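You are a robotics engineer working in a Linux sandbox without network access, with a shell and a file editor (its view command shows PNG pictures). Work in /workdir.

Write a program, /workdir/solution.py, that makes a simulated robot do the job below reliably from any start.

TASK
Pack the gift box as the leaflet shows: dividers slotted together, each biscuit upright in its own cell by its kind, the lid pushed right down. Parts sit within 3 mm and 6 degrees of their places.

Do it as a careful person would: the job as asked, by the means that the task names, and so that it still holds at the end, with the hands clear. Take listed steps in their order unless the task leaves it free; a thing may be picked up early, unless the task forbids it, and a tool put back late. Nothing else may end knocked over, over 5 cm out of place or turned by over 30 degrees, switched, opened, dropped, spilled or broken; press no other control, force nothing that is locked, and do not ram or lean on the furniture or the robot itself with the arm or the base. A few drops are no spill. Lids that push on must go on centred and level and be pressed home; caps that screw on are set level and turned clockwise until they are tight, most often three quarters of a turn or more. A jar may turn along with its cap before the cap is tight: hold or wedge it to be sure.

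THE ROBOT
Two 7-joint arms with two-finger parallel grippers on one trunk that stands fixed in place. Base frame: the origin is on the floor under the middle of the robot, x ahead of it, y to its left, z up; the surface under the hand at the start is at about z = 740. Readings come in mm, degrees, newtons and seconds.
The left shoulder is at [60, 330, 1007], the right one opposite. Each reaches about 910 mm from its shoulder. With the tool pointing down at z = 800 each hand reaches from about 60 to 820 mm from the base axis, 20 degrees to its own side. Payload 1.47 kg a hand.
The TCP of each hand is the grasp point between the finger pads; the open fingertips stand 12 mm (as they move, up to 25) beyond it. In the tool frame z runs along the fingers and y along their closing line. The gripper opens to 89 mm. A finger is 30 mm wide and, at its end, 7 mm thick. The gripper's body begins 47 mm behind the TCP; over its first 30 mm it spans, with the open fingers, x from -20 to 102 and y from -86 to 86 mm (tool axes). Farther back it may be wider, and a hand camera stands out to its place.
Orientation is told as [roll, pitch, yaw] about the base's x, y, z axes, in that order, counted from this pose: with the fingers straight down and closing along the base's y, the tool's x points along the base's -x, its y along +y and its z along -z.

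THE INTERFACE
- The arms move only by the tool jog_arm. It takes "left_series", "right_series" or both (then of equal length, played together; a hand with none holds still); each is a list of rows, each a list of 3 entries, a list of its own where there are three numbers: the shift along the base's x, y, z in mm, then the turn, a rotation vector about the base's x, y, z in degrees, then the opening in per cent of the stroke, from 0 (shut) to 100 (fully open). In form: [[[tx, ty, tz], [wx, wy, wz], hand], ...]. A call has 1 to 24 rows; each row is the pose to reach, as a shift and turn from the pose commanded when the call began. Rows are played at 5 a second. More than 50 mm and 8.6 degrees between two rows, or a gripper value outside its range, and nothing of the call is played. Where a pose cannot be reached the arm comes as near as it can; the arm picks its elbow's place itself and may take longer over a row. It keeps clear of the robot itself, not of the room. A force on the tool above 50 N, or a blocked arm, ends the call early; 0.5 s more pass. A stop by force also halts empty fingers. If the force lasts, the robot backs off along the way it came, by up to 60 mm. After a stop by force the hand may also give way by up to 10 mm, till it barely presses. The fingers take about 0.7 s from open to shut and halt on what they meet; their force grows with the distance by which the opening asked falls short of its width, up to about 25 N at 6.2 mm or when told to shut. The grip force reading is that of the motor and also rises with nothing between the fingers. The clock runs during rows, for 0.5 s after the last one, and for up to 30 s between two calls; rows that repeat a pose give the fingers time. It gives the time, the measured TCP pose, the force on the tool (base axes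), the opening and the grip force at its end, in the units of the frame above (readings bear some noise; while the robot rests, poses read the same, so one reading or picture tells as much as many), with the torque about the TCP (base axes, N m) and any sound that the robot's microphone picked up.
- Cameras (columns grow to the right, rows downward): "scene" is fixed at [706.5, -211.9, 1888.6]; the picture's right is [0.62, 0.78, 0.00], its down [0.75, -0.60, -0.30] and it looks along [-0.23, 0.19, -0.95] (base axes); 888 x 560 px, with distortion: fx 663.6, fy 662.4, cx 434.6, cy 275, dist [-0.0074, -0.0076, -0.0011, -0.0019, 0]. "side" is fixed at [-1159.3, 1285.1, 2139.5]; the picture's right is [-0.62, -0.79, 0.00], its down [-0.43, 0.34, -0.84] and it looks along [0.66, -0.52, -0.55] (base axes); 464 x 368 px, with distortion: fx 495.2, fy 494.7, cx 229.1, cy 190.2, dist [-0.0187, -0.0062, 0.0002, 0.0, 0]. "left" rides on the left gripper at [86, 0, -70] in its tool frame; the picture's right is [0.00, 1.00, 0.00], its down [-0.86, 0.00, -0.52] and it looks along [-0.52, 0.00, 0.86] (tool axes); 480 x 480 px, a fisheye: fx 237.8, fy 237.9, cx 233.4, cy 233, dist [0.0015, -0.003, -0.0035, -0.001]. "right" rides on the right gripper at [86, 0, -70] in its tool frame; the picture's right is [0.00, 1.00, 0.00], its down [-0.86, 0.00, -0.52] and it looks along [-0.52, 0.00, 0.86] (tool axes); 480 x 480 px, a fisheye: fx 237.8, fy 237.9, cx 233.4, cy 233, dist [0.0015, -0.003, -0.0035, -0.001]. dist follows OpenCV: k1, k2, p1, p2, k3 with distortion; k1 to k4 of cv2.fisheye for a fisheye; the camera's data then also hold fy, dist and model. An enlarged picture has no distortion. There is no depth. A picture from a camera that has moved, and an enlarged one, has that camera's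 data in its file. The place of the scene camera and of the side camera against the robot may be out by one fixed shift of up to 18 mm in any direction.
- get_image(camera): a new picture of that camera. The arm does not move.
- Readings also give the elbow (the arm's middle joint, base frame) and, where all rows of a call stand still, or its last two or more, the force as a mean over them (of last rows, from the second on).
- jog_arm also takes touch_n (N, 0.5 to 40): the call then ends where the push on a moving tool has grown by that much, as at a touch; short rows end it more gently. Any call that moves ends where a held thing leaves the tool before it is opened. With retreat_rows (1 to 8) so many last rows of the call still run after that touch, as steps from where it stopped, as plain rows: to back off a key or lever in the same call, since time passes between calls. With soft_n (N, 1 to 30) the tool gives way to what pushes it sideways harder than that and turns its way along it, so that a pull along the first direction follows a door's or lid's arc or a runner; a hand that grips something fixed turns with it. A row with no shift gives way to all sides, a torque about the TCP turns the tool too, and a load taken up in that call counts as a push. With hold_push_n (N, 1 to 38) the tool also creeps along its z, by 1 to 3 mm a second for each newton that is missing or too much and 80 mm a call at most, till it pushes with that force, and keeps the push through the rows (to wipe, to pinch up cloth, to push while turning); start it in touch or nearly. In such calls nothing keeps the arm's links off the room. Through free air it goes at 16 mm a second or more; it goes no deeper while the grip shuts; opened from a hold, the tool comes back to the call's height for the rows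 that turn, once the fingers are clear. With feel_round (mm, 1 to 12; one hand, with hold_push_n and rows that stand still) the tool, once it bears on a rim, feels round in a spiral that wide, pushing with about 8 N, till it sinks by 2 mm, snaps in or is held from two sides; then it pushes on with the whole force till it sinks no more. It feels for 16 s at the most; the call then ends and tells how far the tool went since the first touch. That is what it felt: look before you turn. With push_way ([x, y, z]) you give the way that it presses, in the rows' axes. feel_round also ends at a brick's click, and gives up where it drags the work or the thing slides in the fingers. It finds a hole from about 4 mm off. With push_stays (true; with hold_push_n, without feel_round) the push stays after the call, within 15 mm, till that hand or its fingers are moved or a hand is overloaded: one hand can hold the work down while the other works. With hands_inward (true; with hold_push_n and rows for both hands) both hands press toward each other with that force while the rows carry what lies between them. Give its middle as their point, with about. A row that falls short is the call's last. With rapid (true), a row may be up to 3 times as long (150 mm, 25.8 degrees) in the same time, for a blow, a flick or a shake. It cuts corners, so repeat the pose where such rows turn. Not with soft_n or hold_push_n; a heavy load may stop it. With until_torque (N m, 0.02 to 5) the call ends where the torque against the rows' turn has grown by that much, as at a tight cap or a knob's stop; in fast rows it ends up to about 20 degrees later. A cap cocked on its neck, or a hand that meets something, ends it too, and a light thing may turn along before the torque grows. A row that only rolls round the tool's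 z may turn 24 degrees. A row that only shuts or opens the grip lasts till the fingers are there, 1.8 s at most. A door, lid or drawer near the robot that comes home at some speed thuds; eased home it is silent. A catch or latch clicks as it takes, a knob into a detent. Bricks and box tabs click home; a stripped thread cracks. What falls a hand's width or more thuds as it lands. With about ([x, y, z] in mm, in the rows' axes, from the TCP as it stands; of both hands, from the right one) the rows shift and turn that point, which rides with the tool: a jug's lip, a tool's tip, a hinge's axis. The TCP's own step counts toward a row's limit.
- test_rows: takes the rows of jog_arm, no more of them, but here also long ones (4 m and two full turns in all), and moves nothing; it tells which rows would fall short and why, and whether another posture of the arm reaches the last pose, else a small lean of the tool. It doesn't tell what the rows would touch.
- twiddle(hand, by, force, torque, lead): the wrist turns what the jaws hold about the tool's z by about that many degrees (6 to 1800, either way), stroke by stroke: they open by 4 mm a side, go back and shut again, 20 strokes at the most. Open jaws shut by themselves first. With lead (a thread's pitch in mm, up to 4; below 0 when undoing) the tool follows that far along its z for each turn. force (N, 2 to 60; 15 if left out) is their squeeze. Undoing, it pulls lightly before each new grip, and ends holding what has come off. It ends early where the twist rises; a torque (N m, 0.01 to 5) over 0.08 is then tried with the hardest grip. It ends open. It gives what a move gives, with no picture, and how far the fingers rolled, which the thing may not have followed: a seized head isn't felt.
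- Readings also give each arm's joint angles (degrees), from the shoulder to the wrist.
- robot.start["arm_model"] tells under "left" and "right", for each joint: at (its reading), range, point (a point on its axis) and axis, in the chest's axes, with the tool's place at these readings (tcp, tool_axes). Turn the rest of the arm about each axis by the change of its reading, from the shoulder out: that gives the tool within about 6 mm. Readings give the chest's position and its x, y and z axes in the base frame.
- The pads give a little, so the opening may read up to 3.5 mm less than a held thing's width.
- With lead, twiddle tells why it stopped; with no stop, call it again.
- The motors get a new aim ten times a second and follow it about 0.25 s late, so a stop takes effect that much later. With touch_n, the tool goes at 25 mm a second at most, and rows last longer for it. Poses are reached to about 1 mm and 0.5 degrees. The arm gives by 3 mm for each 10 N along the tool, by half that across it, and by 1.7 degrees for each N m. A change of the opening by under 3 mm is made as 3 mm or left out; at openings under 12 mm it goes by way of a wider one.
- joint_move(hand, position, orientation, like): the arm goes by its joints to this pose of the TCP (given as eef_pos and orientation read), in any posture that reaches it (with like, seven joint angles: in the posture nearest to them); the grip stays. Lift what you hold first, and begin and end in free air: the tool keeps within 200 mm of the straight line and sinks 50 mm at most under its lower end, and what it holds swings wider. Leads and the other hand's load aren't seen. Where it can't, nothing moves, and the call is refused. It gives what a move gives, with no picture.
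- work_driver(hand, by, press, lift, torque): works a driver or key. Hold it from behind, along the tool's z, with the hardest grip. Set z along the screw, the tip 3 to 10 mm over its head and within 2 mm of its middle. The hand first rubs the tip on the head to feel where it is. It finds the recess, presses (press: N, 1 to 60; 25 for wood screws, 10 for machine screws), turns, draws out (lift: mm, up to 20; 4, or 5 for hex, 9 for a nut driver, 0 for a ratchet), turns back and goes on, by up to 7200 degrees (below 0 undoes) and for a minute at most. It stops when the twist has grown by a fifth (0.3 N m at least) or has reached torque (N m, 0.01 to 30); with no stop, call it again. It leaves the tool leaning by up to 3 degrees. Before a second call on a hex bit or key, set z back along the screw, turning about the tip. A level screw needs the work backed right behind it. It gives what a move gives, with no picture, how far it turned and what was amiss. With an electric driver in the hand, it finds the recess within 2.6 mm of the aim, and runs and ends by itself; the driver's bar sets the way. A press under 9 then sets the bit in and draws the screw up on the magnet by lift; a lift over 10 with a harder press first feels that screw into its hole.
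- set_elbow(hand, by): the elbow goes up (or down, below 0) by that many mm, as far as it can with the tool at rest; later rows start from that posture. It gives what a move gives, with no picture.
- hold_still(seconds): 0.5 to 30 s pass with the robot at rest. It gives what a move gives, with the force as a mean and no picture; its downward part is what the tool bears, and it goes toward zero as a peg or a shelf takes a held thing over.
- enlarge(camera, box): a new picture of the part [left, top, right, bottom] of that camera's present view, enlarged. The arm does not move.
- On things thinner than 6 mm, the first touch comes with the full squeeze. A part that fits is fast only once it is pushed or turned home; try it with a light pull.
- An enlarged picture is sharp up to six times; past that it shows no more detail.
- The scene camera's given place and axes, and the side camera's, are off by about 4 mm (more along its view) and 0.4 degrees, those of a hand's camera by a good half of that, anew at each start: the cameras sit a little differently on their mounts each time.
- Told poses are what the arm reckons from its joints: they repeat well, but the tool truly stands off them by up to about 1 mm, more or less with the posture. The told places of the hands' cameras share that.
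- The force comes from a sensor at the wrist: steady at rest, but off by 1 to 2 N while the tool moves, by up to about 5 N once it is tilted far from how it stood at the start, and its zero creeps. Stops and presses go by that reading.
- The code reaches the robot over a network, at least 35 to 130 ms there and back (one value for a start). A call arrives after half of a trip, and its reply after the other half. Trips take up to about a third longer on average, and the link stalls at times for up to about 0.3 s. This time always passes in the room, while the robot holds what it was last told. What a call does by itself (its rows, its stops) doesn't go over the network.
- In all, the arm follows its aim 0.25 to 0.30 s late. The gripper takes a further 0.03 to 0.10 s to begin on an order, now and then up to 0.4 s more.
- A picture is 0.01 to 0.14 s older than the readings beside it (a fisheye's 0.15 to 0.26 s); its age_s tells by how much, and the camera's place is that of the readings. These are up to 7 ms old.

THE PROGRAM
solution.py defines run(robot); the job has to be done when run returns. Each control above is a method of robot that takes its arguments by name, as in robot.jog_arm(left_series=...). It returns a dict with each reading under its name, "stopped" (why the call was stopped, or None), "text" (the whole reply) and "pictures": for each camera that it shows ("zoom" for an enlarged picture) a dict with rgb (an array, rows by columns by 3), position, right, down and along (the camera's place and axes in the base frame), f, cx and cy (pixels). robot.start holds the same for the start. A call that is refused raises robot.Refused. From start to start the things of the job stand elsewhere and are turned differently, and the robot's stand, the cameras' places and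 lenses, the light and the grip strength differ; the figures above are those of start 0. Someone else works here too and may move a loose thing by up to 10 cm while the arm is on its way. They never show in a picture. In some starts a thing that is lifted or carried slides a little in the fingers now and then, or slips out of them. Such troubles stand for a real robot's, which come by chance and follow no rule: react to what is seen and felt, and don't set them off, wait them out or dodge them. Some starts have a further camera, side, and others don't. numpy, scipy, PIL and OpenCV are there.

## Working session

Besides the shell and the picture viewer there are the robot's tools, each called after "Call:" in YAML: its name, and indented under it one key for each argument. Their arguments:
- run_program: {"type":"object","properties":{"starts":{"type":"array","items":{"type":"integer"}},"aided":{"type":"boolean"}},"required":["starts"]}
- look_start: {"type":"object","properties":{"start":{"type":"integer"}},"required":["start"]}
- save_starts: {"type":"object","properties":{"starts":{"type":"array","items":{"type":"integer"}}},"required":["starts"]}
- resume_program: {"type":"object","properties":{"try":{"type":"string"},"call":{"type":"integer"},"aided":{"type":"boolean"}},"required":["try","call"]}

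Start 0 reads:
time: 0.0
left_eef_pos: [501.2, 420.3, 1007.5]
left_orientation: [0.0, 0.0, 0.0]
left_force: [0.0, 0.0, 0.0]
left_moment: [0.0, 0.0, 0.0]
left_grip_width: 88.8
left_gripper_force: 0.0
left_joint angles: [-92.8, -20.7, 72.2, 115.0, 20.7, 72.8, 151.8]
left_elbow: [114.0, 244.0, 1287.0]
right_eef_pos: [458.4, -63.4, 1008.3]
right_orientation: [0.0, 0.0, 0.0]
right_force: [0.0, 0.0, 0.0]
right_moment: [0.0, 0.0, 0.0]
right_grip_width: 88.8
right_gripper_force: 0.1
right_joint angles: [29.9, 0.5, 3.9, 109.6, 0.0, 69.9, -146.2]
right_elbow: [106.1, -300.0, 1299.9]
chest position: [0.0, 0.1, 1006.9]
chest axes: [[1.0, 0.0004, 0.0], [-0.0004, 1.0, 0.0], [0.0, 0.0, 1.0]]
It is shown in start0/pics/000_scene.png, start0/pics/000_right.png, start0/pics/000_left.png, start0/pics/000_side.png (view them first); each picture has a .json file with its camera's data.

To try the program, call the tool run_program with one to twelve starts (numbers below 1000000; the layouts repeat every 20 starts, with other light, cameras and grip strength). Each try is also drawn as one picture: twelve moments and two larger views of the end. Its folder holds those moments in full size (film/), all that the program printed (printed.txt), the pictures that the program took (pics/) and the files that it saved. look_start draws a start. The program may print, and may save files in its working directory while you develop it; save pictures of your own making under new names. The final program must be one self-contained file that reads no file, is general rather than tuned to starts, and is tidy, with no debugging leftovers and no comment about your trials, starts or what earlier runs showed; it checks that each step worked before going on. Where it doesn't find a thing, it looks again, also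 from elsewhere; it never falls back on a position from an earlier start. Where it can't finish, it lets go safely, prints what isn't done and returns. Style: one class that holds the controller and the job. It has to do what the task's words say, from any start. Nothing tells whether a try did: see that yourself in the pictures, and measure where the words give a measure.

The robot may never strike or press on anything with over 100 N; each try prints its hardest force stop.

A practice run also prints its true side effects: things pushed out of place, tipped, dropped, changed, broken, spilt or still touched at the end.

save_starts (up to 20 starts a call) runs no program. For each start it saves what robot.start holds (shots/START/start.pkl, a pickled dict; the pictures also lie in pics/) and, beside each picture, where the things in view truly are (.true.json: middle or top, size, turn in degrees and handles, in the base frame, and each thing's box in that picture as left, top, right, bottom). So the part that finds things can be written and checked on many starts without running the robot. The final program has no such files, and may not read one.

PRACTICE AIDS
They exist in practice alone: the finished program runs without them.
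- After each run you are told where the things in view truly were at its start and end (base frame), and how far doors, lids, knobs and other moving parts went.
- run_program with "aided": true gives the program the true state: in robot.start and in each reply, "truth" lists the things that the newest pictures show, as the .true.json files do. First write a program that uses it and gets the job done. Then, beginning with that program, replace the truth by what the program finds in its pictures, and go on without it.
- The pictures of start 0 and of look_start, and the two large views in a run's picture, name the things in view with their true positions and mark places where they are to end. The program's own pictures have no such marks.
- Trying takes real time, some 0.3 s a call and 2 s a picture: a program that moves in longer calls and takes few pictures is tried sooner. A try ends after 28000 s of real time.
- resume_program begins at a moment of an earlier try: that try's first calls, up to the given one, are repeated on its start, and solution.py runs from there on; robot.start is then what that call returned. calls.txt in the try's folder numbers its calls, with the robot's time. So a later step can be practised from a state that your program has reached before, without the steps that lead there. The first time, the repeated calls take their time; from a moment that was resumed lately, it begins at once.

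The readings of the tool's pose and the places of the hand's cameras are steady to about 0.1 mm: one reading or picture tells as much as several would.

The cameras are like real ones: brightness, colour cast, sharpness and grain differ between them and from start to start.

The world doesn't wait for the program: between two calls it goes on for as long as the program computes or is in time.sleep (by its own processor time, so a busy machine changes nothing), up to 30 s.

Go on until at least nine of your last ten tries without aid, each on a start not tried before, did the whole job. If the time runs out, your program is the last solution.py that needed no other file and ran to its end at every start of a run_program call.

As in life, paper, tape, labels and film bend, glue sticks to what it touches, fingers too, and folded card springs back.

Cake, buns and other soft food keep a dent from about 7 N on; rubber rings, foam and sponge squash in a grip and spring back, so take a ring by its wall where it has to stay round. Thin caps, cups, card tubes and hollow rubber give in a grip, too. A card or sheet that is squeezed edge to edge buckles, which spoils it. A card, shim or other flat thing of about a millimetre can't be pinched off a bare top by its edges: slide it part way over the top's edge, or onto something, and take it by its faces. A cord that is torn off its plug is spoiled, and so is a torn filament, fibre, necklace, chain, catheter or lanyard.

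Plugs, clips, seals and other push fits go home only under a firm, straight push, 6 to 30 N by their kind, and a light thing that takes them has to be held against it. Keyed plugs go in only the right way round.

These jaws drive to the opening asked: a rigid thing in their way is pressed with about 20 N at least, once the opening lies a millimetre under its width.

```bash
cd /workdir; ls -laR . | head -60; cat start0/pics/*.json; nproc; free -g; python3 -c "import numpy, scipy, cv2, PIL, sys; print(sys.version, numpy.__version__, scipy.__version__, cv2.__version__, PIL.__version__)"
```

```text
.:
total 16
drwxr-xr-x  4 agent agent 4096 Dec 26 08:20 .
drwxr-xr-x 22 root  root  4096 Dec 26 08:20 ..
drwxr-xr-x  2 agent agent 4096 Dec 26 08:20 pics
drwxr-xr-x  3 agent agent 4096 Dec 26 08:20 start0

./pics:
total 8
drwxr-xr-x 2 agent agent 4096 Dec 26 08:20 .
drwxr-xr-x 4 agent agent 4096 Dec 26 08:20 ..

./start0:
total 12
drwxr-xr-x 3 agent agent 4096 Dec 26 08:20 .
drwxr-xr-x 4 agent agent 4096 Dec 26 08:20 ..
drwxr-xr-x 2 agent agent 4096 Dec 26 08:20 pics

./start0/pics:
total 1704
drwxr-xr-x 2 agent agent   4096 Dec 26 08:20 .
drwxr-xr-x 3 agent agent   4096 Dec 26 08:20 ..
-rw-r--r-- 1 agent agent    269 Jan  1  1970 000_left.json
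-rw-r--r-- 1 agent agent 353361 Jan  1  1970 000_left.png
-rw-r--r-- 1 agent agent    269 Jan  1  1970 000_right.json
-rw-r--r-- 1 agent agent 353269 Jan  1  1970 000_right.png
-rw-r--r-- 1 agent agent    276 Jan  1  1970 000_scene.json
-rw-r--r-- 1 agent agent 754298 Jan  1  1970 000_scene.png
-rw-r--r-- 1 agent agent    276 Jan  1  1970 000_side.json
-rw-r--r-- 1 agent agent 245915 Jan  1  1970 000_side.png
{"position": [414.4, 420.5, 1077.2], "right": [0.0012, 1.0, 0.0009], "down": [0.8565, -0.0015, 0.5163], "along": [0.5163, 0.0002, -0.8565], "f": 237.8, "cx": 233.4, "cy": 233.0, "fy": 237.9, "dist": [0.0015, -0.003, -0.0035, -0.001], "model": "fisheye", "age_s": 0.211}{"position": [372.6, -63.6, 1078.8], "right": [0.0006, 1.0, 0.0008], "down": [0.8561, -0.0009, 0.5167], "along": [0.5167, 0.0004, -0.8561], "f": 237.8, "cx": 233.4, "cy": 233.0, "fy": 237.9, "dist": [0.0015, -0.003, -0.0035, -0.001], "model": "fisheye", "age_s": 0.207}{"position": [706.5, -211.9, 1888.6], "right": [0.6243, 0.7812, 0.0], "down": [0.746, -0.5962, -0.2968], "along": [-0.2319, 0.1853, -0.9549], "f": 663.6, "cx": 434.6, "cy": 275.0, "fy": 662.4, "dist": [-0.0074, -0.0076, -0.0011, -0.0019, 0], "model": "radial", "age_s": 0.105}{"position": [-1159.3, 1285.1, 2139.5], "right": [-0.6184, -0.7858, 0.0], "down": [-0.4316, 0.3396, -0.8357], "along": [0.6567, -0.5168, -0.5492], "f": 495.2, "cx": 229.1, "cy": 190.2, "fy": 494.7, "dist": [-0.0187, -0.0062, 0.0002, 0.0, 0], "model": "radial", "age_s": 0.074}2
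               total        used        free      shared  buff/cache   available
Mem:               3           0           3           0           0           3
Swap:              0           0           0
3.13.15 (main, Aug  5 2026, 12:25:43) [GCC 15.3.0] 2.3.5 1.16.1 4.12.0 12.3.0
```

View /workdir/start0/pics/000_scene.png

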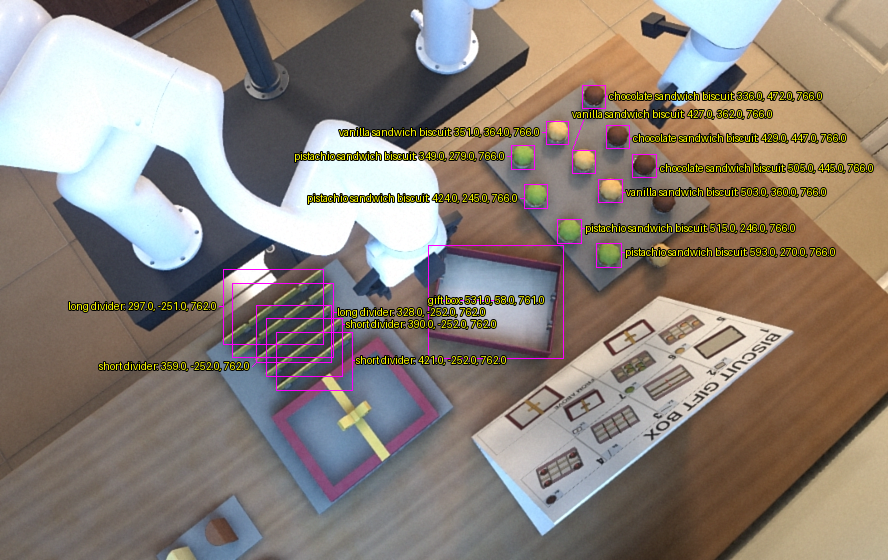

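View /workdir/start0/pics/000_right.png

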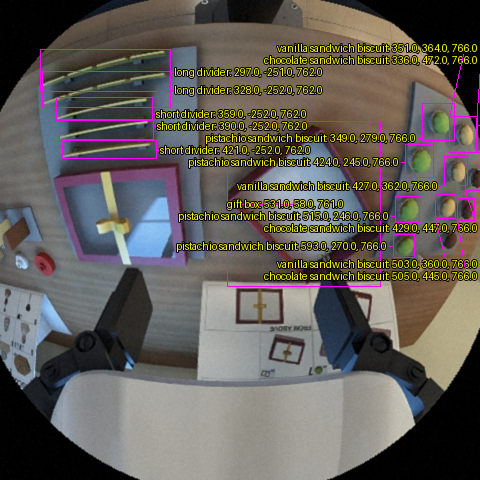

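View /workdir/start0/pics/000_left.png

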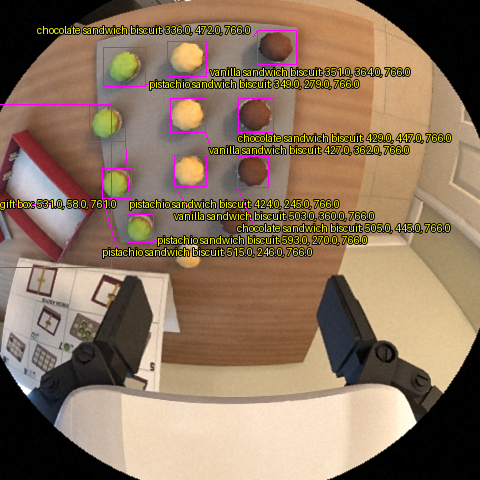

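View /workdir/start0/pics/000_side.png

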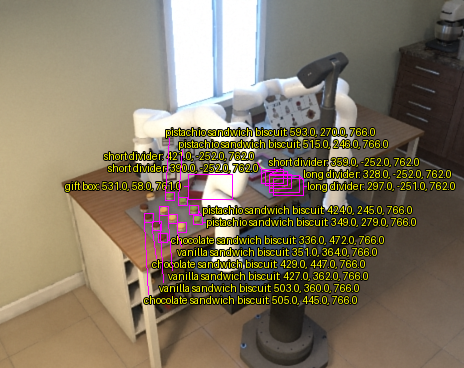

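Call:
save_starts:
  starts: [0,1,2,3,4,5,6,7,8,9,10,11,12,13,14,15,16,17,18,19]

```text
shots/0: start.pkl, pics/000_scene.true.json, pics/000_right.true.json, pics/000_left.true.json, pics/000_side.true.json
shots/1: start.pkl, pics/000_scene.true.json, pics/000_right.true.json, pics/000_left.true.json, pics/000_side.true.json
shots/2: start.pkl, pics/000_scene.true.json, pics/000_right.true.json, pics/000_left.true.json, pics/000_side.true.json
shots/3: start.pkl, pics/000_scene.true.json, pics/000_right.true.json, pics/000_left.true.json, pics/000_side.true.json
shots/4: start.pkl, pics/000_scene.true.json, pics/000_right.true.json, pics/000_left.true.json, pics/000_side.true.json
shots/5: start.pkl, pics/000_scene.true.json, pics/000_right.true.json, pics/000_left.true.json, pics/000_side.true.json
shots/6: start.pkl, pics/000_scene.true.json, pics/000_right.true.json, pics/000_left.true.json, pics/000_side.true.json
shots/7: start.pkl, pics/000_scene.true.json, pics/000_right.true.json, pics/000_left.true.json, pics/000_side.true.json
shots/8: start.pkl, pics/000_scene.true.json, pics/000_right.true.json, pics/000_left.true.json, pics/000_side.true.json
shots/9: start.pkl, pics/000_scene.true.json, pics/000_right.true.json, pics/000_left.true.json, pics/000_side.true.json
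shots/10: start.pkl, pics/000_scene.true.json, pics/000_right.true.json, pics/000_left.true.json, pics/000_side.true.json
shots/11: start.pkl, pics/000_scene.true.json, pics/000_right.true.json, pics/000_left.true.json, pics/000_side.true.json
shots/12: start.pkl, pics/000_scene.true.json, pics/000_right.true.json, pics/000_left.true.json, pics/000_side.true.json
shots/13: start.pkl, pics/000_scene.true.json, pics/000_right.true.json, pics/000_left.true.json, pics/000_side.true.json
shots/14: start.pkl, pics/000_scene.true.json, pics/000_right.true.json, pics/000_left.true.json, pics/000_side.true.json
shots/15: start.pkl, pics/000_scene.true.json, pics/000_right.true.json, pics/000_left.true.json, pics/000_side.true.json
shots/16: start.pkl, pics/000_scene.true.json, pics/000_right.true.json, pics/000_left.true.json, pics/000_side.true.json
shots/17: start.pkl, pics/000_scene.true.json, pics/000_right.true.json, pics/000_left.true.json, pics/000_side.true.json
shots/18: start.pkl, pics/000_scene.true.json, pics/000_right.true.json, pics/000_left.true.json, pics/000_side.true.json
shots/19: start.pkl, pics/000_scene.true.json, pics/000_right.true.json, pics/000_left.true.json, pics/000_side.true.json
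```

```bash
cd /workdir; ls -la shots/0 shots/0/pics; python3 - <<'E'
import pickle, json
d=pickle.load(open('shots/0/start.pkl','rb'))
for k,v in d.items():
    if k=='pictures':
        for c,p in v.items(): print(c,{kk:(vv.shape if kk=='rgb' else vv) for kk,vv in p.items()})
    else: print(k,repr(v))
print(open('shots/0/pics/000_scene.true.json').read())
E
```

```text
shots/0:
total 3328
drwxr-xr-x  3 agent agent    4096 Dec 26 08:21 .
drwxr-xr-x 22 agent agent    4096 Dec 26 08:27 ..
drwxr-xr-x  2 agent agent    4096 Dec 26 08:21 pics
-rw-r--r--  1 agent agent 3391915 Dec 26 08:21 start.pkl

shots/0/pics:
total 1692
drwxr-xr-x 2 agent agent   4096 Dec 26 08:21 .
drwxr-xr-x 3 agent agent   4096 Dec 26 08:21 ..
-rw-r--r-- 1 agent agent    269 Jan  1  1970 000_left.json
-rw-r--r-- 1 agent agent 348739 Jan  1  1970 000_left.png
-rw-r--r-- 1 agent agent   2747 Jan  1  1970 000_left.true.json
-rw-r--r-- 1 agent agent    269 Jan  1  1970 000_right.json
-rw-r--r-- 1 agent agent 341403 Jan  1  1970 000_right.png
-rw-r--r-- 1 agent agent   2893 Jan  1  1970 000_right.true.json
-rw-r--r-- 1 agent agent    276 Jan  1  1970 000_scene.json
-rw-r--r-- 1 agent agent 761589 Jan  1  1970 000_scene.png
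-rw-r--r-- 1 agent agent   2901 Jan  1  1970 000_scene.true.json
-rw-r--r-- 1 agent agent    276 Jan  1  1970 000_side.json
-rw-r--r-- 1 agent agent 232236 Jan  1  1970 000_side.png
-rw-r--r-- 1 agent agent   2902 Jan  1  1970 000_side.true.json
stopped None
text 'time: 0.0\nleft_eef_pos: [501.2, 420.3, 1007.5]\nleft_orientation: [0.0, 0.0, 0.0]\nleft_force: [0.0, 0.0, 0.0]\nleft_moment: [0.0, 0.0, 0.0]\nleft_grip_width: 88.8\nleft_gripper_force: 0.0\nleft_joint angles: [-92.8, -20.7, 72.2, 115.0, 20.7, 72.8, 151.8]\nleft_elbow: [114.0, 244.0, 1287.0]\nright_eef_pos: [458.4, -63.4, 1008.3]\nright_orientation: [0.0, 0.0, 0.0]\nright_force: [0.0, 0.0, 0.0]\nright_moment: [0.0, 0.0, 0.0]\nright_grip_width: 88.8\nright_gripper_force: 0.1\nright_joint angles: [29.9, 0.5, 3.9, 109.6, 0.0, 69.9, -146.2]\nright_elbow: [106.1, -300.0, 1299.9]\nchest position: [0.0, 0.1, 1006.9]\nchest axes: [[1.0, 0.0004, 0.0], [-0.0004, 1.0, 0.0], [0.0, 0.0, 1.0]]'
time 0.0
left_eef_pos [501.2, 420.3, 1007.5]
left_orientation [0.0, 0.0, 0.0]
left_force [0.0, 0.0, 0.0]
left_moment [0.0, 0.0, 0.0]
left_grip_width 88.8
left_gripper_force 0.0
left_joint angles [-92.8, -20.7, 72.2, 115.0, 20.7, 72.8, 151.8]
left_elbow [114.0, 244.0, 1287.0]
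right_eef_pos [458.4, -63.4, 1008.3]
right_orientation [0.0, 0.0, 0.0]
right_force [0.0, 0.0, 0.0]
right_moment [0.0, 0.0, 0.0]
right_grip_width 88.8
right_gripper_force 0.1
right_joint angles [29.9, 0.5, 3.9, 109.6, 0.0, 69.9, -146.2]
right_elbow [106.1, -300.0, 1299.9]
chest position [0.0, 0.1, 1006.9]
chest axes [[1.0, 0.0004, 0.0], [-0.0004, 1.0, 0.0], [0.0, 0.0, 1.0]]
scene {'position': array([ 706.5, -211.9, 1888.6]), 'right': array([0.6243, 0.7812, 0.    ]), 'down': array([ 0.746 , -0.5962, -0.2968]), 'along': array([-0.2319,  0.1853, -0.9549]), 'f': 663.6, 'cx': 434.6, 'cy': 275.0, 'fy': 662.4, 'dist': array([-0.0074, -0.0076, -0.0011, -0.0019,  0.    ]), 'model': 'radial', 'age_s': 0.105, 'rgb': (560, 888, 3)}
right {'position': array([ 372.6,  -63.6, 1078.8]), 'right': array([6.e-04, 1.e+00, 8.e-04]), 'down': array([ 0.8561, -0.0009,  0.5167]), 'along': array([ 5.167e-01,  4.000e-04, -8.561e-01]), 'f': 237.8, 'cx': 233.4, 'cy': 233.0, 'fy': 237.9, 'dist': array([ 0.0015, -0.003 , -0.0035, -0.001 ]), 'model': 'fisheye', 'age_s': 0.207, 'rgb': (480, 480, 3)}
left {'position': array([ 414.4,  420.5, 1077.2]), 'right': array([1.2e-03, 1.0e+00, 9.0e-04]), 'down': array([ 0.8565, -0.0015,  0.5163]), 'along': array([ 5.163e-01,  2.000e-04, -8.565e-01]), 'f': 237.8, 'cx': 233.4, 'cy': 233.0, 'fy': 237.9, 'dist': array([ 0.0015, -0.003 , -0.0035, -0.001 ]), 'model': 'fisheye', 'age_s': 0.211, 'rgb': (480, 480, 3)}
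side {'position': array([-1159.3,  1285.1,  2139.5]), 'right': array([-0.6184, -0.7858,  0.    ]), 'down': array([-0.4316,  0.3396, -0.8357]), 'along': array([ 0.6567, -0.5168, -0.5492]), 'f': 495.2, 'cx': 229.1, 'cy': 190.2, 'fy': 494.7, 'dist': array([-0.0187, -0.0062,  0.0002,  0.    ,  0.    ]), 'model': 'radial', 'age_s': 0.074, 'rgb': (368, 464, 3)}
arm_model {'left': {'at': [-92.81, -20.74, 72.16, 114.98, 20.67, 72.78, 151.8], 'range': [[-175.0, 175.0], [-116.0, 118.0], [-175.0, 175.0], [-3.0, 181.0], [-175.0, 175.0], [-95.0, 178.0], [-175.0, 175.0]], 'point': [[60.0, 330.0, 0.0], [60.0, 330.0, 0.0], [65.1, 226.4, 274.0], [114.3, 243.8, 279.7], [434.5, 384.4, 247.4], [434.5, 384.4, 247.4], [501.4, 420.2, 150.3]], 'axis': [[0.0, 0.0, -1.0], [-0.9988, -0.0491, 0.0], [-0.0174, 0.3537, -0.9352], [-0.3496, 0.8741, 0.3371], [-0.8418, -0.4511, 0.2966], [-0.4723, 0.8814, 0.0], [0.0005, 0.0003, 1.0]], 'slides': [False, False, False, False, False, False, False], 'tcp': [501.3, 420.2, 0.5], 'tool_axes': [[-1.0, 0.0002, 0.0005], [0.0002, 1.0, -0.0003], [-0.0005, -0.0003, -1.0]]}, 'right': {'at': [29.91, 0.47, 3.87, 109.59, -0.03, 69.94, -146.24], 'range': [[-175.0, 175.0], [-116.0, 118.0], [-175.0, 175.0], [-3.0, 181.0], [-175.0, 175.0], [-95.0, 178.0], [-175.0, 175.0]], 'point': [[60.0, -330.0, 0.0], [60.0, -330.0, 0.0], [62.1, -328.8, 293.0], [105.7, -299.6, 292.6], [395.2, -106.0, 247.9], [395.2, -106.0, 247.9], [458.4, -63.7, 150.9]], 'axis': [[0.0, 0.0, 1.0], [-0.4986, 0.8668, 0.0], [0.0071, 0.0041, 1.0], [-0.5559, 0.8312, 0.0006], [0.7807, 0.5224, -0.343], [-0.5561, 0.8311, 0.0], [0.0, 0.0, -1.0]], 'slides': [False, False, False, False, False, False, False], 'tcp': [458.4, -63.7, 1.1], 'tool_axes': [[-1.0, -0.0004, 0.0], [-0.0004, 1.0, 0.0], [0.0, 0.0, -1.0]]}}
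{"time_s": 0.0, "things": [{"name": "gift box", "centre": [531.0, 58.0, 761.0], "size": [212.0, 161.0, 42.0], "yaw": 41.0, "tilt": 0, "foot_top_z": [740.0, 782.0], "box": [428, 245, 563, 358]}, {"name": "long divider", "centre": [297.0, -251.0, 762.0], "size": [204.0, 3.0, 24.0], "yaw": -90.0, "tilt": 0, "foot_top_z": [750.0, 774.0], "box": [223, 269, 323, 344]}, {"name": "long divider", "centre": [328.0, -252.0, 762.0], "size": [204.0, 3.0, 24.0], "yaw": -90.0, "tilt": 0, "foot_top_z": [750.0, 774.0], "box": [232, 283, 333, 357]}, {"name": "short divider", "centre": [359.0, -252.0, 762.0], "size": [153.0, 3.0, 24.0], "yaw": -90.0, "tilt": 0, "foot_top_z": [750.0, 774.0], "box": [256, 305, 331, 362]}, {"name": "short divider", "centre": [390.0, -252.0, 762.0], "size": [153.0, 3.0, 24.0], "yaw": -90.0, "tilt": 0, "foot_top_z": [750.0, 774.0], "box": [266, 318, 342, 376]}, {"name": "short divider", "centre": [421.0, -252.0, 762.0], "size": [153.0, 3.0, 24.0], "yaw": -90.0, "tilt": 0, "foot_top_z": [750.0, 774.0], "box": [276, 332, 352, 390]}, {"name": "chocolate sandwich biscuit", "centre": [336.0, 472.0, 766.0], "size": [42.0, 42.0, 32.0], "yaw": -41.0, "tilt": 0, "foot_top_z": [750.0, 782.0], "box": [582, 85, 605, 108]}, {"name": "vanilla sandwich biscuit", "centre": [351.0, 364.0, 766.0], "size": [42.0, 42.0, 32.0], "yaw": 112.0, "tilt": 0, "foot_top_z": [750.0, 782.0], "box": [546, 121, 568, 144]}, {"name": "pistachio sandwich biscuit", "centre": [349.0, 279.0, 766.0], "size": [42.0, 42.0, 32.0], "yaw": 135.0, "tilt": 0, "foot_top_z": [750.0, 782.0], "box": [511, 145, 534, 169]}, {"name": "chocolate sandwich biscuit", "centre": [429.0, 447.0, 766.0], "size": [42.0, 42.0, 32.0], "yaw": 158.0, "tilt": 0, "foot_top_z": [750.0, 782.0], "box": [606, 125, 629, 148]}, {"name":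 "vanilla sandwich biscuit", "centre": [427.0, 362.0, 766.0], "size": [42.0, 42.0, 32.0], "yaw": -179.0, "tilt": 0, "foot_top_z": [750.0, 782.0], "box": [572, 150, 595, 173]}, {"name": "pistachio sandwich biscuit", "centre": [424.0, 245.0, 766.0], "size": [42.0, 42.0, 32.0], "yaw": 53.0, "tilt": 0, "foot_top_z": [750.0, 782.0], "box": [524, 184, 547, 208]}, {"name": "pistachio sandwich biscuit", "centre": [515.0, 246.0, 766.0], "size": [42.0, 42.0, 32.0], "yaw": 170.0, "tilt": 0, "foot_top_z": [750.0, 782.0], "box": [557, 219, 581, 243]}, {"name": "vanilla sandwich biscuit", "centre": [503.0, 360.0, 766.0], "size": [42.0, 42.0, 32.0], "yaw": -110.0, "tilt": 0, "foot_top_z": [750.0, 782.0], "box": [598, 179, 622, 202]}, {"name": "chocolate sandwich biscuit", "centre": [505.0, 445.0, 766.0], "size": [42.0, 42.0, 32.0], "yaw": -87.0, "tilt": 0, "foot_top_z": [750.0, 782.0], "box": [632, 154, 656, 177]}, {"name": "pistachio sandwich biscuit", "centre": [593.0, 270.0, 766.0], "size": [42.0, 42.0, 32.0], "yaw": -37.0, "tilt": 0, "foot_top_z": [750.0, 782.0], "box": [596, 243, 621, 267]}]}
```

```bash
cd /workdir; mkdir -p v; python3 - <<'E'
import pickle, json, numpy as np, cv2
from PIL import Image
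for s in range(20):
    d=pickle.load(open(f'shots/{s}/start.pkl','rb'))
    T={}
    for c in ['scene','left','right','side']:
        try:
            for t in json.load(open(f'shots/{s}/pics/000_{c}.true.json'))['things']:
                T[(t['name'],tuple(t['centre']))]=t
        except Exception as e: pass
    print('---',s,list(d['pictures']),d['left_eef_pos'],d['right_eef_pos'],d['left_orientation'],d['right_orientation'],d['chest position'], d['pictures']['scene']['position'], d['pictures']['scene']['rgb'].shape, d['pictures']['left']['rgb'].shape, d['pictures']['left']['model'])
    for t in T.values():
        if 'biscuit' not in t['name']: print('   ',t['name'],t['centre'],t['size'],t['yaw'],t['foot_top_z'])
    print('    ',[(t['name'][:4],*[int(x) for x in t['centre']]) for t in T.values() if 'biscuit' in t['name']], set(tuple(t['size']) for t in T.values() if 'biscuit' in t['name']))
for k in range(5):
    ims=[cv2.resize(cv2.imread(f'shots/{s}/pics/000_scene.png'),(888,560)) for s in range(4*k,4*k+4)]
    cv2.imwrite(f'v/scenes{k}.png',np.vstack([np.hstack(ims[:2]),np.hstack(ims[2:])]))
E
```

```text
--- 0 ['scene', 'right', 'left', 'side'] [501.2, 420.3, 1007.5] [458.4, -63.4, 1008.3] [0.0, 0.0, 0.0] [0.0, 0.0, 0.0] [0.0, 0.1, 1006.9] [ 706.5 -211.9 1888.6] (560, 888, 3) (480, 480, 3) fisheye
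    gift box [531.0, 58.0, 761.0] [212.0, 161.0, 42.0] 41.0 [740.0, 782.0]
    long divider [297.0, -251.0, 762.0] [204.0, 3.0, 24.0] -90.0 [750.0, 774.0]
    long divider [328.0, -252.0, 762.0] [204.0, 3.0, 24.0] -90.0 [750.0, 774.0]
    short divider [359.0, -252.0, 762.0] [153.0, 3.0, 24.0] -90.0 [750.0, 774.0]
    short divider [390.0, -252.0, 762.0] [153.0, 3.0, 24.0] -90.0 [750.0, 774.0]
    short divider [421.0, -252.0, 762.0] [153.0, 3.0, 24.0] -90.0 [750.0, 774.0]
     [('choc', 336, 472, 766), ('vani', 351, 364, 766), ('pist', 349, 279, 766), ('choc', 429, 447, 766), ('vani', 427, 362, 766), ('pist', 424, 245, 766), ('pist', 515, 246, 766), ('vani', 503, 360, 766), ('choc', 505, 445, 766), ('pist', 593, 270, 766)] {(42.0, 42.0, 32.0)}
--- 1 ['scene', 'right', 'left', 'side'] [445.1, 447.0, 1091.1] [500.8, -21.7, 1021.1] [0.3, 0.0, -0.2] [-0.1, -0.1, 0.2] [-0.1, 0.1, 1006.9] [ 822.8  -58.2 1870.1] (560, 888, 3) (480, 480, 3) fisheye
    gift box [475.0, 105.0, 761.0] [212.0, 161.0, 42.0] -92.0 [740.0, 782.0]
    long divider [237.0, -217.0, 762.0] [204.0, 3.0, 24.0] -88.0 [750.0, 774.0]
    long divider [268.0, -216.0, 762.0] [204.0, 3.0, 24.0] -88.0 [750.0, 774.0]
    short divider [299.0, -215.0, 762.0] [153.0, 3.0, 24.0] -88.0 [750.0, 774.0]
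    short divider [330.0, -214.0, 762.0] [153.0, 3.0, 24.0] -88.0 [750.0, 774.0]
    short divider [361.0, -213.0, 762.0] [153.0, 3.0, 24.0] -88.0 [750.0, 774.0]
     [('choc', 254, 506, 766), ('vani', 255, 404, 766), ('pist', 288, 300, 766), ('choc', 354, 508, 766), ('vani', 327, 377, 766), ('pist', 364, 302, 766), ('pist', 440, 305, 766), ('vani', 437, 390, 766), ('choc', 457, 496, 766), ('pist', 537, 283, 766)] {(42.0, 42.0, 32.0)}
--- 2 ['scene', 'right', 'left', 'side'] [491.0, 428.6, 1044.5] [541.0, -3.9, 1021.4] [0.0, 0.0, 0.0] [-0.1, -0.1, -0.1] [0.0, 0.0, 1006.9] [-763.5 1257.8 1855.5] (560, 888, 3) (480, 480, 3) fisheye
    gift box [475.0, 91.0, 761.0] [212.0, 161.0, 42.0] 177.0 [740.0, 782.0]
    long divider [299.0, -234.0, 762.0] [204.0, 3.0, 24.0] -86.0 [750.0, 774.0]
    long divider [330.0, -232.0, 762.0] [204.0, 3.0, 24.0] -86.0 [750.0, 774.0]
    short divider [361.0, -230.0, 762.0] [153.0, 3.0, 24.0] -86.0 [750.0, 774.0]
    short divider [392.0, -228.0, 762.0] [153.0, 3.0, 24.0] -86.0 [750.0, 774.0]
    short divider [423.0, -226.0, 762.0] [153.0, 3.0, 24.0] -86.0 [750.0, 774.0]
     [('choc', 285, 474, 762), ('vani', 350, 385, 766), ('pist', 323, 249, 766), ('choc', 408, 477, 766), ('vani', 426, 384, 766), ('pist', 427, 256, 766), ('pist', 501, 298, 766), ('vani', 502, 383, 766), ('choc', 503, 468, 766), ('pist', 609, 328, 766)] {(42.0, 42.0, 32.0)}
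--- 3 ['scene', 'right', 'left', 'side'] [438.9, 146.5, 1009.9] [555.9, -306.9, 988.6] [0.0, 0.0, 0.0] [0.1, 0.0, 0.0] [-0.1, -0.2, 1006.9] [ 868.8 -450.  1585.5] (560, 888, 3) (480, 480, 3) fisheye
    gift box [484.0, -52.0, 761.0] [212.0, 161.0, 42.0] -3.0 [740.0, 782.0]
    long divider [252.0, -340.0, 762.0] [204.0, 3.0, 24.0] -91.0 [750.0, 774.0]
    long divider [283.0, -341.0, 762.0] [204.0, 3.0, 24.0] -91.0 [750.0, 774.0]
    short divider [314.0, -341.0, 762.0] [153.0, 3.0, 24.0] -91.0 [750.0, 774.0]
    short divider [345.0, -342.0, 762.0] [153.0, 3.0, 24.0] -91.0 [750.0, 774.0]
    short divider [376.0, -342.0, 762.0] [153.0, 3.0, 24.0] -91.0 [750.0, 774.0]
     [('choc', 286, 309, 766), ('vani', 261, 248, 766), ('pist', 256, 94, 766), ('choc', 381, 307, 766), ('vani', 361, 237, 766), ('pist', 356, 136, 766), ('pist', 432, 133, 766), ('vani', 435, 218, 766), ('choc', 486, 350, 766), ('pist', 525, 121, 766)] {(42.0, 42.0, 32.0)}
--- 4 ['scene', 'right', 'left', 'side'] [386.7, 253.7, 1074.0] [390.7, -26.0, 1045.5] [0.0, 0.0, 0.1] [0.0, 0.0, 0.1] [0.0, -0.3, 1007.1] [  380.  -1100.4  1580.1] (560, 888, 3) (480, 480, 3) fisheye
    gift box [452.0, 55.0, 761.0] [212.0, 161.0, 42.0] -101.0 [740.0, 782.0]
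    long divider [305.0, -240.0, 762.0] [204.0, 3.0, 24.0] -90.0 [750.0, 774.0]
    long divider [336.0, -240.0, 762.0] [204.0, 3.0, 24.0] -90.0 [750.0, 774.0]
    short divider [367.0, -240.0, 762.0] [153.0, 3.0, 24.0] -90.0 [750.0, 774.0]
    short divider [398.0, -240.0, 762.0] [153.0, 3.0, 24.0] -90.0 [750.0, 774.0]
    short divider [429.0, -240.0, 762.0] [153.0, 3.0, 24.0] -90.0 [750.0, 774.0]
     [('choc', 296, 421, 766), ('vani', 346, 333, 766), ('pist', 304, 207, 766), ('choc', 405, 443, 766), ('vani', 413, 340, 766), ('pist', 421, 274, 766), ('pist', 487, 253, 766), ('vani', 489, 338, 766), ('choc', 488, 466, 766), ('pist', 589, 264, 766)] {(42.0, 42.0, 32.0)}
--- 5 ['scene', 'right', 'left', 'side'] [359.9, 291.4, 1090.6] [387.6, -52.6, 1061.5] [-0.1, 0.0, 0.4] [-0.1, -0.1, 0.1] [0.0, -0.0, 1006.9] [ -72.3 1128.6 1936.8] (560, 888, 3) (480, 480, 3) fisheye
    gift box [512.0, 45.0, 761.0] [212.0, 161.0, 42.0] -81.0 [740.0, 782.0]
    long divider [290.0, -265.0, 762.0] [204.0, 3.0, 24.0] -86.0 [750.0, 774.0]
    long divider [320.0, -263.0, 762.0] [204.0, 3.0, 24.0] -86.0 [750.0, 774.0]
    short divider [351.0, -261.0, 762.0] [153.0, 3.0, 24.0] -86.0 [750.0, 774.0]
    short divider [382.0, -259.0, 762.0] [153.0, 3.0, 24.0] -86.0 [750.0, 774.0]
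    short divider [413.0, -257.0, 762.0] [153.0, 3.0, 24.0] -86.0 [750.0, 774.0]
     [('choc', 356, 442, 766), ('vani', 332, 372, 766), ('pist', 338, 254, 766), ('choc', 427, 425, 766), ('vani', 427, 340, 766), ('pist', 427, 255, 766), ('pist', 503, 255, 766), ('vani', 503, 340, 766), ('choc', 535, 455, 766), ('pist', 570, 204, 766)] {(42.0, 42.0, 32.0)}
--- 6 ['scene', 'right', 'left', 'side'] [467.8, 322.5, 1001.9] [456.1, -79.6, 1030.5] [0.1, -0.1, 0.1] [0.0, 0.0, 0.1] [0.1, 0.1, 1007.1] [  -57.4 -1166.1  1754.1] (560, 888, 3) (480, 480, 3) fisheye
    gift box [503.0, 29.0, 761.0] [212.0, 161.0, 42.0] -178.0 [740.0, 782.0]
    long divider [353.0, -212.0, 762.0] [204.0, 3.0, 24.0] -92.0 [750.0, 774.0]
    long divider [384.0, -213.0, 762.0] [204.0, 3.0, 24.0] -92.0 [750.0, 774.0]
    short divider [415.0, -214.0, 762.0] [153.0, 3.0, 24.0] -92.0 [750.0, 774.0]
    short divider [446.0, -215.0, 762.0] [153.0, 3.0, 24.0] -92.0 [750.0, 774.0]
    short divider [477.0, -216.0, 762.0] [153.0, 3.0, 24.0] -92.0 [750.0, 774.0]
     [('choc', 349, 418, 766), ('vani', 417, 322, 766), ('pist', 392, 140, 756), ('choc', 474, 406, 766), ('vani', 477, 340, 766), ('pist', 476, 239, 766), ('pist', 543, 232, 766), ('vani', 556, 314, 766), ('choc', 547, 451, 766), ('pist', 647, 138, 756)] {(42.0, 42.0, 32.0)}
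--- 7 ['scene', 'right', 'left', 'side'] [410.0, 285.3, 1038.1] [384.9, -73.1, 1053.5] [0.0, 0.0, 0.1] [0.0, 0.0, 0.0] [-0.0, -0.0, 1007.1] [ -137.7 -1300.9  1620.6] (560, 888, 3) (480, 480, 3) fisheye
    gift box [506.0, 16.0, 761.0] [212.0, 161.0, 42.0] -157.0 [740.0, 782.0]
    long divider [307.0, -261.0, 762.0] [204.0, 3.0, 24.0] -91.0 [750.0, 774.0]
    long divider [338.0, -261.0, 762.0] [204.0, 3.0, 24.0] -91.0 [750.0, 774.0]
    short divider [369.0, -261.0, 762.0] [153.0, 3.0, 24.0] -91.0 [750.0, 774.0]
    short divider [400.0, -262.0, 762.0] [153.0, 3.0, 24.0] -91.0 [750.0, 774.0]
    short divider [431.0, -262.0, 762.0] [153.0, 3.0, 24.0] -91.0 [750.0, 774.0]
     [('choc', 303, 386, 766), ('vani', 347, 301, 766), ('pist', 351, 205, 766), ('choc', 437, 406, 766), ('vani', 427, 290, 766), ('pist', 427, 205, 766), ('pist', 503, 205, 766), ('vani', 503, 290, 766), ('choc', 503, 375, 766), ('pist', 609, 191, 766)] {(42.0, 42.0, 32.0)}
--- 8 ['scene', 'right', 'left', 'side'] [435.7, 334.6, 1050.2] [462.5, -0.3, 1006.0] [0.0, 0.0, 0.0] [0.0, 0.0, 0.1] [0.0, 0.0, 1007.1] [ -83.7 1053.4 2046.2] (560, 888, 3) (480, 480, 3) fisheye
    gift box [430.0, 90.0, 761.0] [212.0, 161.0, 42.0] -91.0 [740.0, 782.0]
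    long divider [245.0, -223.0, 762.0] [204.0, 3.0, 24.0] -92.0 [750.0, 774.0]
    long divider [276.0, -224.0, 762.0] [204.0, 3.0, 24.0] -92.0 [750.0, 774.0]
    short divider [307.0, -225.0, 762.0] [153.0, 3.0, 24.0] -92.0 [750.0, 774.0]
    short divider [338.0, -226.0, 762.0] [153.0, 3.0, 24.0] -92.0 [750.0, 774.0]
    short divider [369.0, -228.0, 762.0] [153.0, 3.0, 24.0] -92.0 [750.0, 774.0]
     [('choc', 291, 512, 766), ('vani', 300, 404, 766), ('pist', 279, 272, 766), ('choc', 373, 507, 766), ('vani', 377, 390, 766), ('pist', 378, 254, 766), ('pist', 446, 289, 766), ('vani', 453, 390, 766), ('choc', 467, 508, 766), ('pist', 529, 305, 766)] {(42.0, 42.0, 32.0)}
--- 9 ['scene', 'right', 'left', 'side'] [468.4, 417.2, 1091.2] [461.2, -40.5, 1004.7] [0.0, 0.0, 0.0] [0.0, 0.0, 0.0] [-0.1, -0.1, 1007.0] [ 962.3  935.4 2100.8] (560, 888, 3) (480, 480, 3) fisheye
    gift box [572.0, 84.0, 761.0] [212.0, 161.0, 42.0] -92.0 [740.0, 782.0]
    long divider [405.0, -190.0, 762.0] [204.0, 3.0, 24.0] -90.0 [750.0, 774.0]
    long divider [436.0, -190.0, 762.0] [204.0, 3.0, 24.0] -90.0 [750.0, 774.0]
    short divider [467.0, -190.0, 762.0] [153.0, 3.0, 24.0] -90.0 [750.0, 774.0]
    short divider [498.0, -190.0, 762.0] [153.0, 3.0, 24.0] -90.0 [750.0, 774.0]
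    short divider [529.0, -190.0, 762.0] [153.0, 3.0, 24.0] -90.0 [750.0, 774.0]
     [('choc', 431, 482, 766), ('vani', 445, 395, 766), ('pist', 442, 243, 762), ('choc', 524, 476, 766), ('vani', 520, 392, 766), ('pist', 517, 307, 766), ('pist', 592, 276, 766), ('vani', 596, 388, 766), ('choc', 595, 515, 766), ('pist', 671, 253, 766)] {(42.0, 42.0, 32.0)}
--- 10 ['scene', 'right', 'left', 'side'] [482.1, 230.4, 1001.5] [440.1, -144.8, 1020.3] [0.0, -0.1, 0.1] [0.0, 0.0, 0.0] [0.2, -0.1, 1007.0] [ 867.8 -488.7 1707.9] (560, 888, 3) (480, 480, 3) fisheye
    gift box [581.0, -1.0, 761.0] [212.0, 161.0, 42.0] -91.0 [740.0, 782.0]
    long divider [400.0, -296.0, 762.0] [204.0, 3.0, 24.0] -90.0 [750.0, 774.0]
    long divider [431.0, -296.0, 762.0] [204.0, 3.0, 24.0] -90.0 [750.0, 774.0]
    short divider [462.0, -296.0, 762.0] [153.0, 3.0, 24.0] -90.0 [750.0, 774.0]
    short divider [493.0, -296.0, 762.0] [153.0, 3.0, 24.0] -90.0 [750.0, 774.0]
    short divider [524.0, -297.0, 762.0] [153.0, 3.0, 24.0] -90.0 [750.0, 774.0]
     [('choc', 451, 375, 766), ('vani', 451, 290, 766), ('pist', 429, 169, 766), ('choc', 537, 365, 766), ('vani', 530, 270, 766), ('pist', 525, 160, 766), ('pist', 597, 159, 766), ('vani', 603, 290, 766), ('choc', 597, 422, 766), ('pist', 705, 136, 761)] {(42.0, 42.0, 32.0)}
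--- 11 ['scene', 'right', 'left', 'side'] [382.5, 259.9, 1070.7] [375.0, -113.1, 1075.7] [0.1, 0.1, 0.0] [0.0, 0.0, 0.1] [-0.1, -0.0, 1007.0] [ -24.6 1243.  1707.2] (560, 888, 3) (480, 480, 3) fisheye
    gift box [535.0, 14.0, 761.0] [212.0, 161.0, 42.0] -95.0 [740.0, 782.0]
    long divider [286.0, -272.0, 762.0] [204.0, 3.0, 24.0] -93.0 [750.0, 774.0]
    long divider [317.0, -273.0, 762.0] [204.0, 3.0, 24.0] -93.0 [750.0, 774.0]
    short divider [348.0, -275.0, 762.0] [153.0, 3.0, 24.0] -93.0 [750.0, 774.0]
    short divider [379.0, -277.0, 762.0] [153.0, 3.0, 24.0] -93.0 [750.0, 774.0]
    short divider [410.0, -278.0, 762.0] [153.0, 3.0, 24.0] -93.0 [750.0, 774.0]
     [('choc', 310, 393, 766), ('vani', 351, 290, 766), ('pist', 326, 192, 766), ('choc', 437, 369, 766), ('vani', 427, 290, 766), ('pist', 427, 205, 766), ('pist', 503, 205, 766), ('vani', 503, 290, 766), ('choc', 503, 375, 766), ('pist', 596, 169, 766)] {(42.0, 42.0, 32.0)}
--- 12 ['scene', 'right', 'left', 'side'] [440.5, 302.6, 983.7] [438.8, -147.2, 987.9] [-0.1, -0.1, 0.0] [0.1, -0.1, 0.1] [-0.1, 0.0, 1007.0] [ 600.4 -480.1 1952.6] (560, 888, 3) (480, 480, 3) fisheye
    gift box [485.0, 6.0, 761.0] [212.0, 161.0, 42.0] -7.0 [740.0, 782.0]
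    long divider [290.0, -289.0, 762.0] [204.0, 3.0, 24.0] -93.0 [750.0, 774.0]
    long divider [321.0, -290.0, 762.0] [204.0, 3.0, 24.0] -93.0 [750.0, 774.0]
    short divider [352.0, -292.0, 762.0] [153.0, 3.0, 24.0] -93.0 [750.0, 774.0]
    short divider [383.0, -294.0, 762.0] [153.0, 3.0, 24.0] -93.0 [750.0, 774.0]
    short divider [414.0, -295.0, 762.0] [153.0, 3.0, 24.0] -93.0 [750.0, 774.0]
     [('choc', 281, 377, 761), ('vani', 348, 314, 766), ('pist', 337, 179, 766), ('choc', 421, 381, 766), ('vani', 427, 290, 766), ('pist', 430, 164, 766), ('pist', 503, 205, 766), ('vani', 503, 290, 766), ('choc', 503, 375, 766), ('pist', 579, 205, 766)] {(42.0, 42.0, 32.0)}
--- 13 ['scene', 'right', 'left', 'side'] [451.4, 401.7, 1091.6] [502.5, -97.9, 1049.0] [0.0, 0.0, 0.1] [0.0, -0.1, 0.1] [0.1, -0.0, 1006.9] [ -25.8    8.1 1473.2] (560, 888, 3) (480, 480, 3) fisheye
    gift box [423.0, 53.0, 761.0] [212.0, 161.0, 42.0] 168.0 [740.0, 782.0]
    long divider [255.0, -260.0, 762.0] [204.0, 3.0, 24.0] -91.0 [750.0, 774.0]
    long divider [286.0, -261.0, 762.0] [204.0, 3.0, 24.0] -91.0 [750.0, 774.0]
    short divider [317.0, -261.0, 762.0] [153.0, 3.0, 24.0] -91.0 [750.0, 774.0]
    short divider [348.0, -262.0, 762.0] [153.0, 3.0, 24.0] -91.0 [750.0, 774.0]
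    short divider [379.0, -263.0, 762.0] [153.0, 3.0, 24.0] -91.0 [750.0, 774.0]
     [('choc', 288, 407, 766), ('vani', 287, 322, 766), ('pist', 263, 230, 766), ('choc', 367, 427, 766), ('vani', 372, 359, 766), ('pist', 362, 236, 766), ('pist', 443, 224, 766), ('vani', 439, 321, 766), ('choc', 440, 406, 766), ('pist', 549, 213, 766)] {(42.0, 42.0, 32.0)}
--- 14 ['scene', 'right', 'left', 'side'] [369.4, 279.0, 1091.1] [388.1, -48.7, 1089.4] [0.0, 0.0, 0.1] [0.0, 0.0, 0.0] [0.2, -0.1, 1007.2] [-108.3 1046.5 2044.7] (560, 888, 3) (480, 480, 3) fisheye
    gift box [553.0, 107.0, 761.0] [212.0, 161.0, 42.0] -86.0 [740.0, 782.0]
    long divider [344.0, -215.0, 762.0] [204.0, 3.0, 24.0] -87.0 [750.0, 774.0]
    long divider [375.0, -213.0, 762.0] [204.0, 3.0, 24.0] -87.0 [750.0, 774.0]
    short divider [406.0, -212.0, 762.0] [153.0, 3.0, 24.0] -87.0 [750.0, 774.0]
    short divider [437.0, -210.0, 762.0] [153.0, 3.0, 24.0] -87.0 [750.0, 774.0]
    short divider [468.0, -208.0, 762.0] [153.0, 3.0, 24.0] -87.0 [750.0, 774.0]
     [('choc', 377, 500, 766), ('vani', 356, 411, 766), ('pist', 374, 237, 762), ('choc', 446, 514, 766), ('vani', 451, 376, 766), ('pist', 466, 262, 766), ('pist', 537, 307, 766), ('vani', 535, 392, 766), ('choc', 533, 477, 766), ('pist', 640, 289, 766)] {(42.0, 42.0, 32.0)}
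--- 15 ['scene', 'right', 'left', 'side'] [449.2, 282.7, 1086.8] [434.3, -159.9, 1039.0] [0.1, 0.1, 0.2] [-0.1, 0.0, 0.0] [0.1, -0.0, 1007.1] [  107.1 -1277.6  1594.6] (560, 888, 3) (480, 480, 3) fisheye
    gift box [537.0, -21.0, 761.0] [212.0, 161.0, 42.0] -110.0 [740.0, 782.0]
    long divider [291.0, -335.0, 762.0] [204.0, 3.0, 24.0] -85.0 [750.0, 774.0]
    long divider [321.0, -332.0, 762.0] [204.0, 3.0, 24.0] -85.0 [750.0, 774.0]
    short divider [352.0, -329.0, 762.0] [153.0, 3.0, 24.0] -85.0 [750.0, 774.0]
    short divider [383.0, -327.0, 762.0] [153.0, 3.0, 24.0] -85.0 [750.0, 774.0]
    short divider [414.0, -324.0, 762.0] [153.0, 3.0, 24.0] -85.0 [750.0, 774.0]
     [('choc', 303, 401, 766), ('vani', 319, 255, 766), ('pist', 298, 137, 761), ('choc', 413, 373, 766), ('vani', 410, 288, 766), ('pist', 381, 164, 766), ('pist', 467, 195, 766), ('vani', 486, 286, 766), ('choc', 488, 485, 756), ('pist', 588, 179, 766)] {(42.0, 42.0, 32.0)}
--- 16 ['scene', 'right', 'left', 'side'] [418.1, 322.3, 1045.5] [449.7, -107.9, 1049.7] [0.1, 0.0, -0.2] [0.0, 0.0, 0.1] [0.0, -0.0, 1007.1] [ -264.7 -1373.8  1649.9] (560, 888, 3) (480, 480, 3) fisheye
    gift box [538.0, 48.0, 761.0] [212.0, 161.0, 42.0] 163.0 [740.0, 782.0]
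    long divider [355.0, -240.0, 762.0] [204.0, 3.0, 24.0] -90.0 [750.0, 774.0]
    long divider [386.0, -240.0, 762.0] [204.0, 3.0, 24.0] -90.0 [750.0, 774.0]
    short divider [417.0, -240.0, 762.0] [153.0, 3.0, 24.0] -90.0 [750.0, 774.0]
    short divider [448.0, -240.0, 762.0] [153.0, 3.0, 24.0] -90.0 [750.0, 774.0]
    short divider [479.0, -240.0, 762.0] [153.0, 3.0, 24.0] -90.0 [750.0, 774.0]
     [('choc', 373, 479, 766), ('vani', 371, 303, 766), ('pist', 402, 213, 766), ('choc', 466, 445, 766), ('vani', 477, 340, 766), ('pist', 477, 255, 766), ('pist', 569, 222, 766), ('vani', 553, 340, 766), ('choc', 581, 460, 766), ('pist', 649, 219, 766)] {(42.0, 42.0, 32.0)}
--- 17 ['scene', 'right', 'left', 'side'] [438.8, 147.0, 1041.0] [458.5, -235.9, 995.4] [0.0, 0.0, 0.1] [0.0, -0.1, 0.0] [0.1, 0.2, 1006.9] [  97.6 1154.6 1717.1] (560, 888, 3) (480, 480, 3) fisheye
    gift box [485.0, -59.0, 761.0] [212.0, 161.0, 42.0] -168.0 [740.0, 782.0]
    long divider [297.0, -358.0, 762.0] [204.0, 3.0, 24.0] -85.0 [750.0, 774.0]
    long divider [328.0, -356.0, 762.0] [204.0, 3.0, 24.0] -85.0 [750.0, 774.0]
    short divider [359.0, -353.0, 762.0] [153.0, 3.0, 24.0] -85.0 [750.0, 774.0]
    short divider [390.0, -351.0, 762.0] [153.0, 3.0, 24.0] -85.0 [750.0, 774.0]
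    short divider [421.0, -348.0, 762.0] [153.0, 3.0, 24.0] -85.0 [750.0, 774.0]
     [('choc', 351, 320, 766), ('vani', 349, 235, 766), ('pist', 352, 83, 762), ('choc', 401, 386, 762), ('vani', 425, 233, 766), ('pist', 424, 148, 766), ('pist', 504, 109, 766), ('vani', 498, 277, 766), ('choc', 511, 363, 766), ('pist', 579, 105, 766)] {(42.0, 42.0, 32.0)}
--- 18 ['scene', 'right', 'left', 'side'] [448.9, 262.7, 1024.8] [440.5, -141.5, 1039.9] [0.0, 0.0, 0.0] [0.0, 0.0, 0.0] [-0.1, -0.0, 1007.1] [ 907.   119.9 1773.9] (560, 888, 3) (480, 480, 3) fisheye
    gift box [477.0, -34.0, 761.0] [212.0, 161.0, 42.0] -92.0 [740.0, 782.0]
    long divider [347.0, -303.0, 762.0] [204.0, 3.0, 24.0] -95.0 [750.0, 774.0]
    long divider [378.0, -306.0, 762.0] [204.0, 3.0, 24.0] -95.0 [750.0, 774.0]
    short divider [409.0, -308.0, 762.0] [153.0, 3.0, 24.0] -95.0 [750.0, 774.0]
    short divider [439.0, -311.0, 762.0] [153.0, 3.0, 24.0] -95.0 [750.0, 774.0]
    short divider [470.0, -313.0, 762.0] [153.0, 3.0, 24.0] -95.0 [750.0, 774.0]
     [('choc', 379, 419, 766), ('vani', 386, 304, 766), ('pist', 366, 152, 766), ('choc', 455, 349, 766), ('vani', 464, 288, 766), ('pist', 461, 203, 766), ('pist', 537, 200, 766), ('vani', 540, 285, 766), ('choc', 527, 404, 766), ('pist', 613, 198, 766)] {(42.0, 42.0, 32.0)}
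--- 19 ['scene', 'right', 'left', 'side'] [394.3, 330.7, 1088.5] [462.2, -25.6, 1004.4] [0.0, 0.1, 0.1] [0.0, -0.2, 0.1] [-0.1, -0.2, 1006.9] [ 497.  -297.2 2061.5] (560, 888, 3) (480, 480, 3) fisheye
    gift box [506.0, 102.0, 761.0] [212.0, 161.0, 42.0] -167.0 [740.0, 782.0]
    long divider [299.0, -240.0, 762.0] [204.0, 3.0, 24.0] -89.0 [750.0, 774.0]
    long divider [330.0, -239.0, 762.0] [204.0, 3.0, 24.0] -89.0 [750.0, 774.0]
    short divider [361.0, -239.0, 762.0] [153.0, 3.0, 24.0] -89.0 [750.0, 774.0]
    short divider [392.0, -238.0, 762.0] [153.0, 3.0, 24.0] -89.0 [750.0, 774.0]
    short divider [423.0, -238.0, 762.0] [153.0, 3.0, 24.0] -89.0 [750.0, 774.0]
     [('choc', 318, 482, 766), ('vani', 351, 390, 766), ('pist', 347, 237, 762), ('choc', 418, 520, 766), ('vani', 427, 390, 766), ('pist', 415, 290, 766), ('pist', 503, 305, 766), ('vani', 503, 390, 766), ('choc', 503, 475, 766), ('pist', 595, 289, 766)] {(42.0, 42.0, 32.0)}
```

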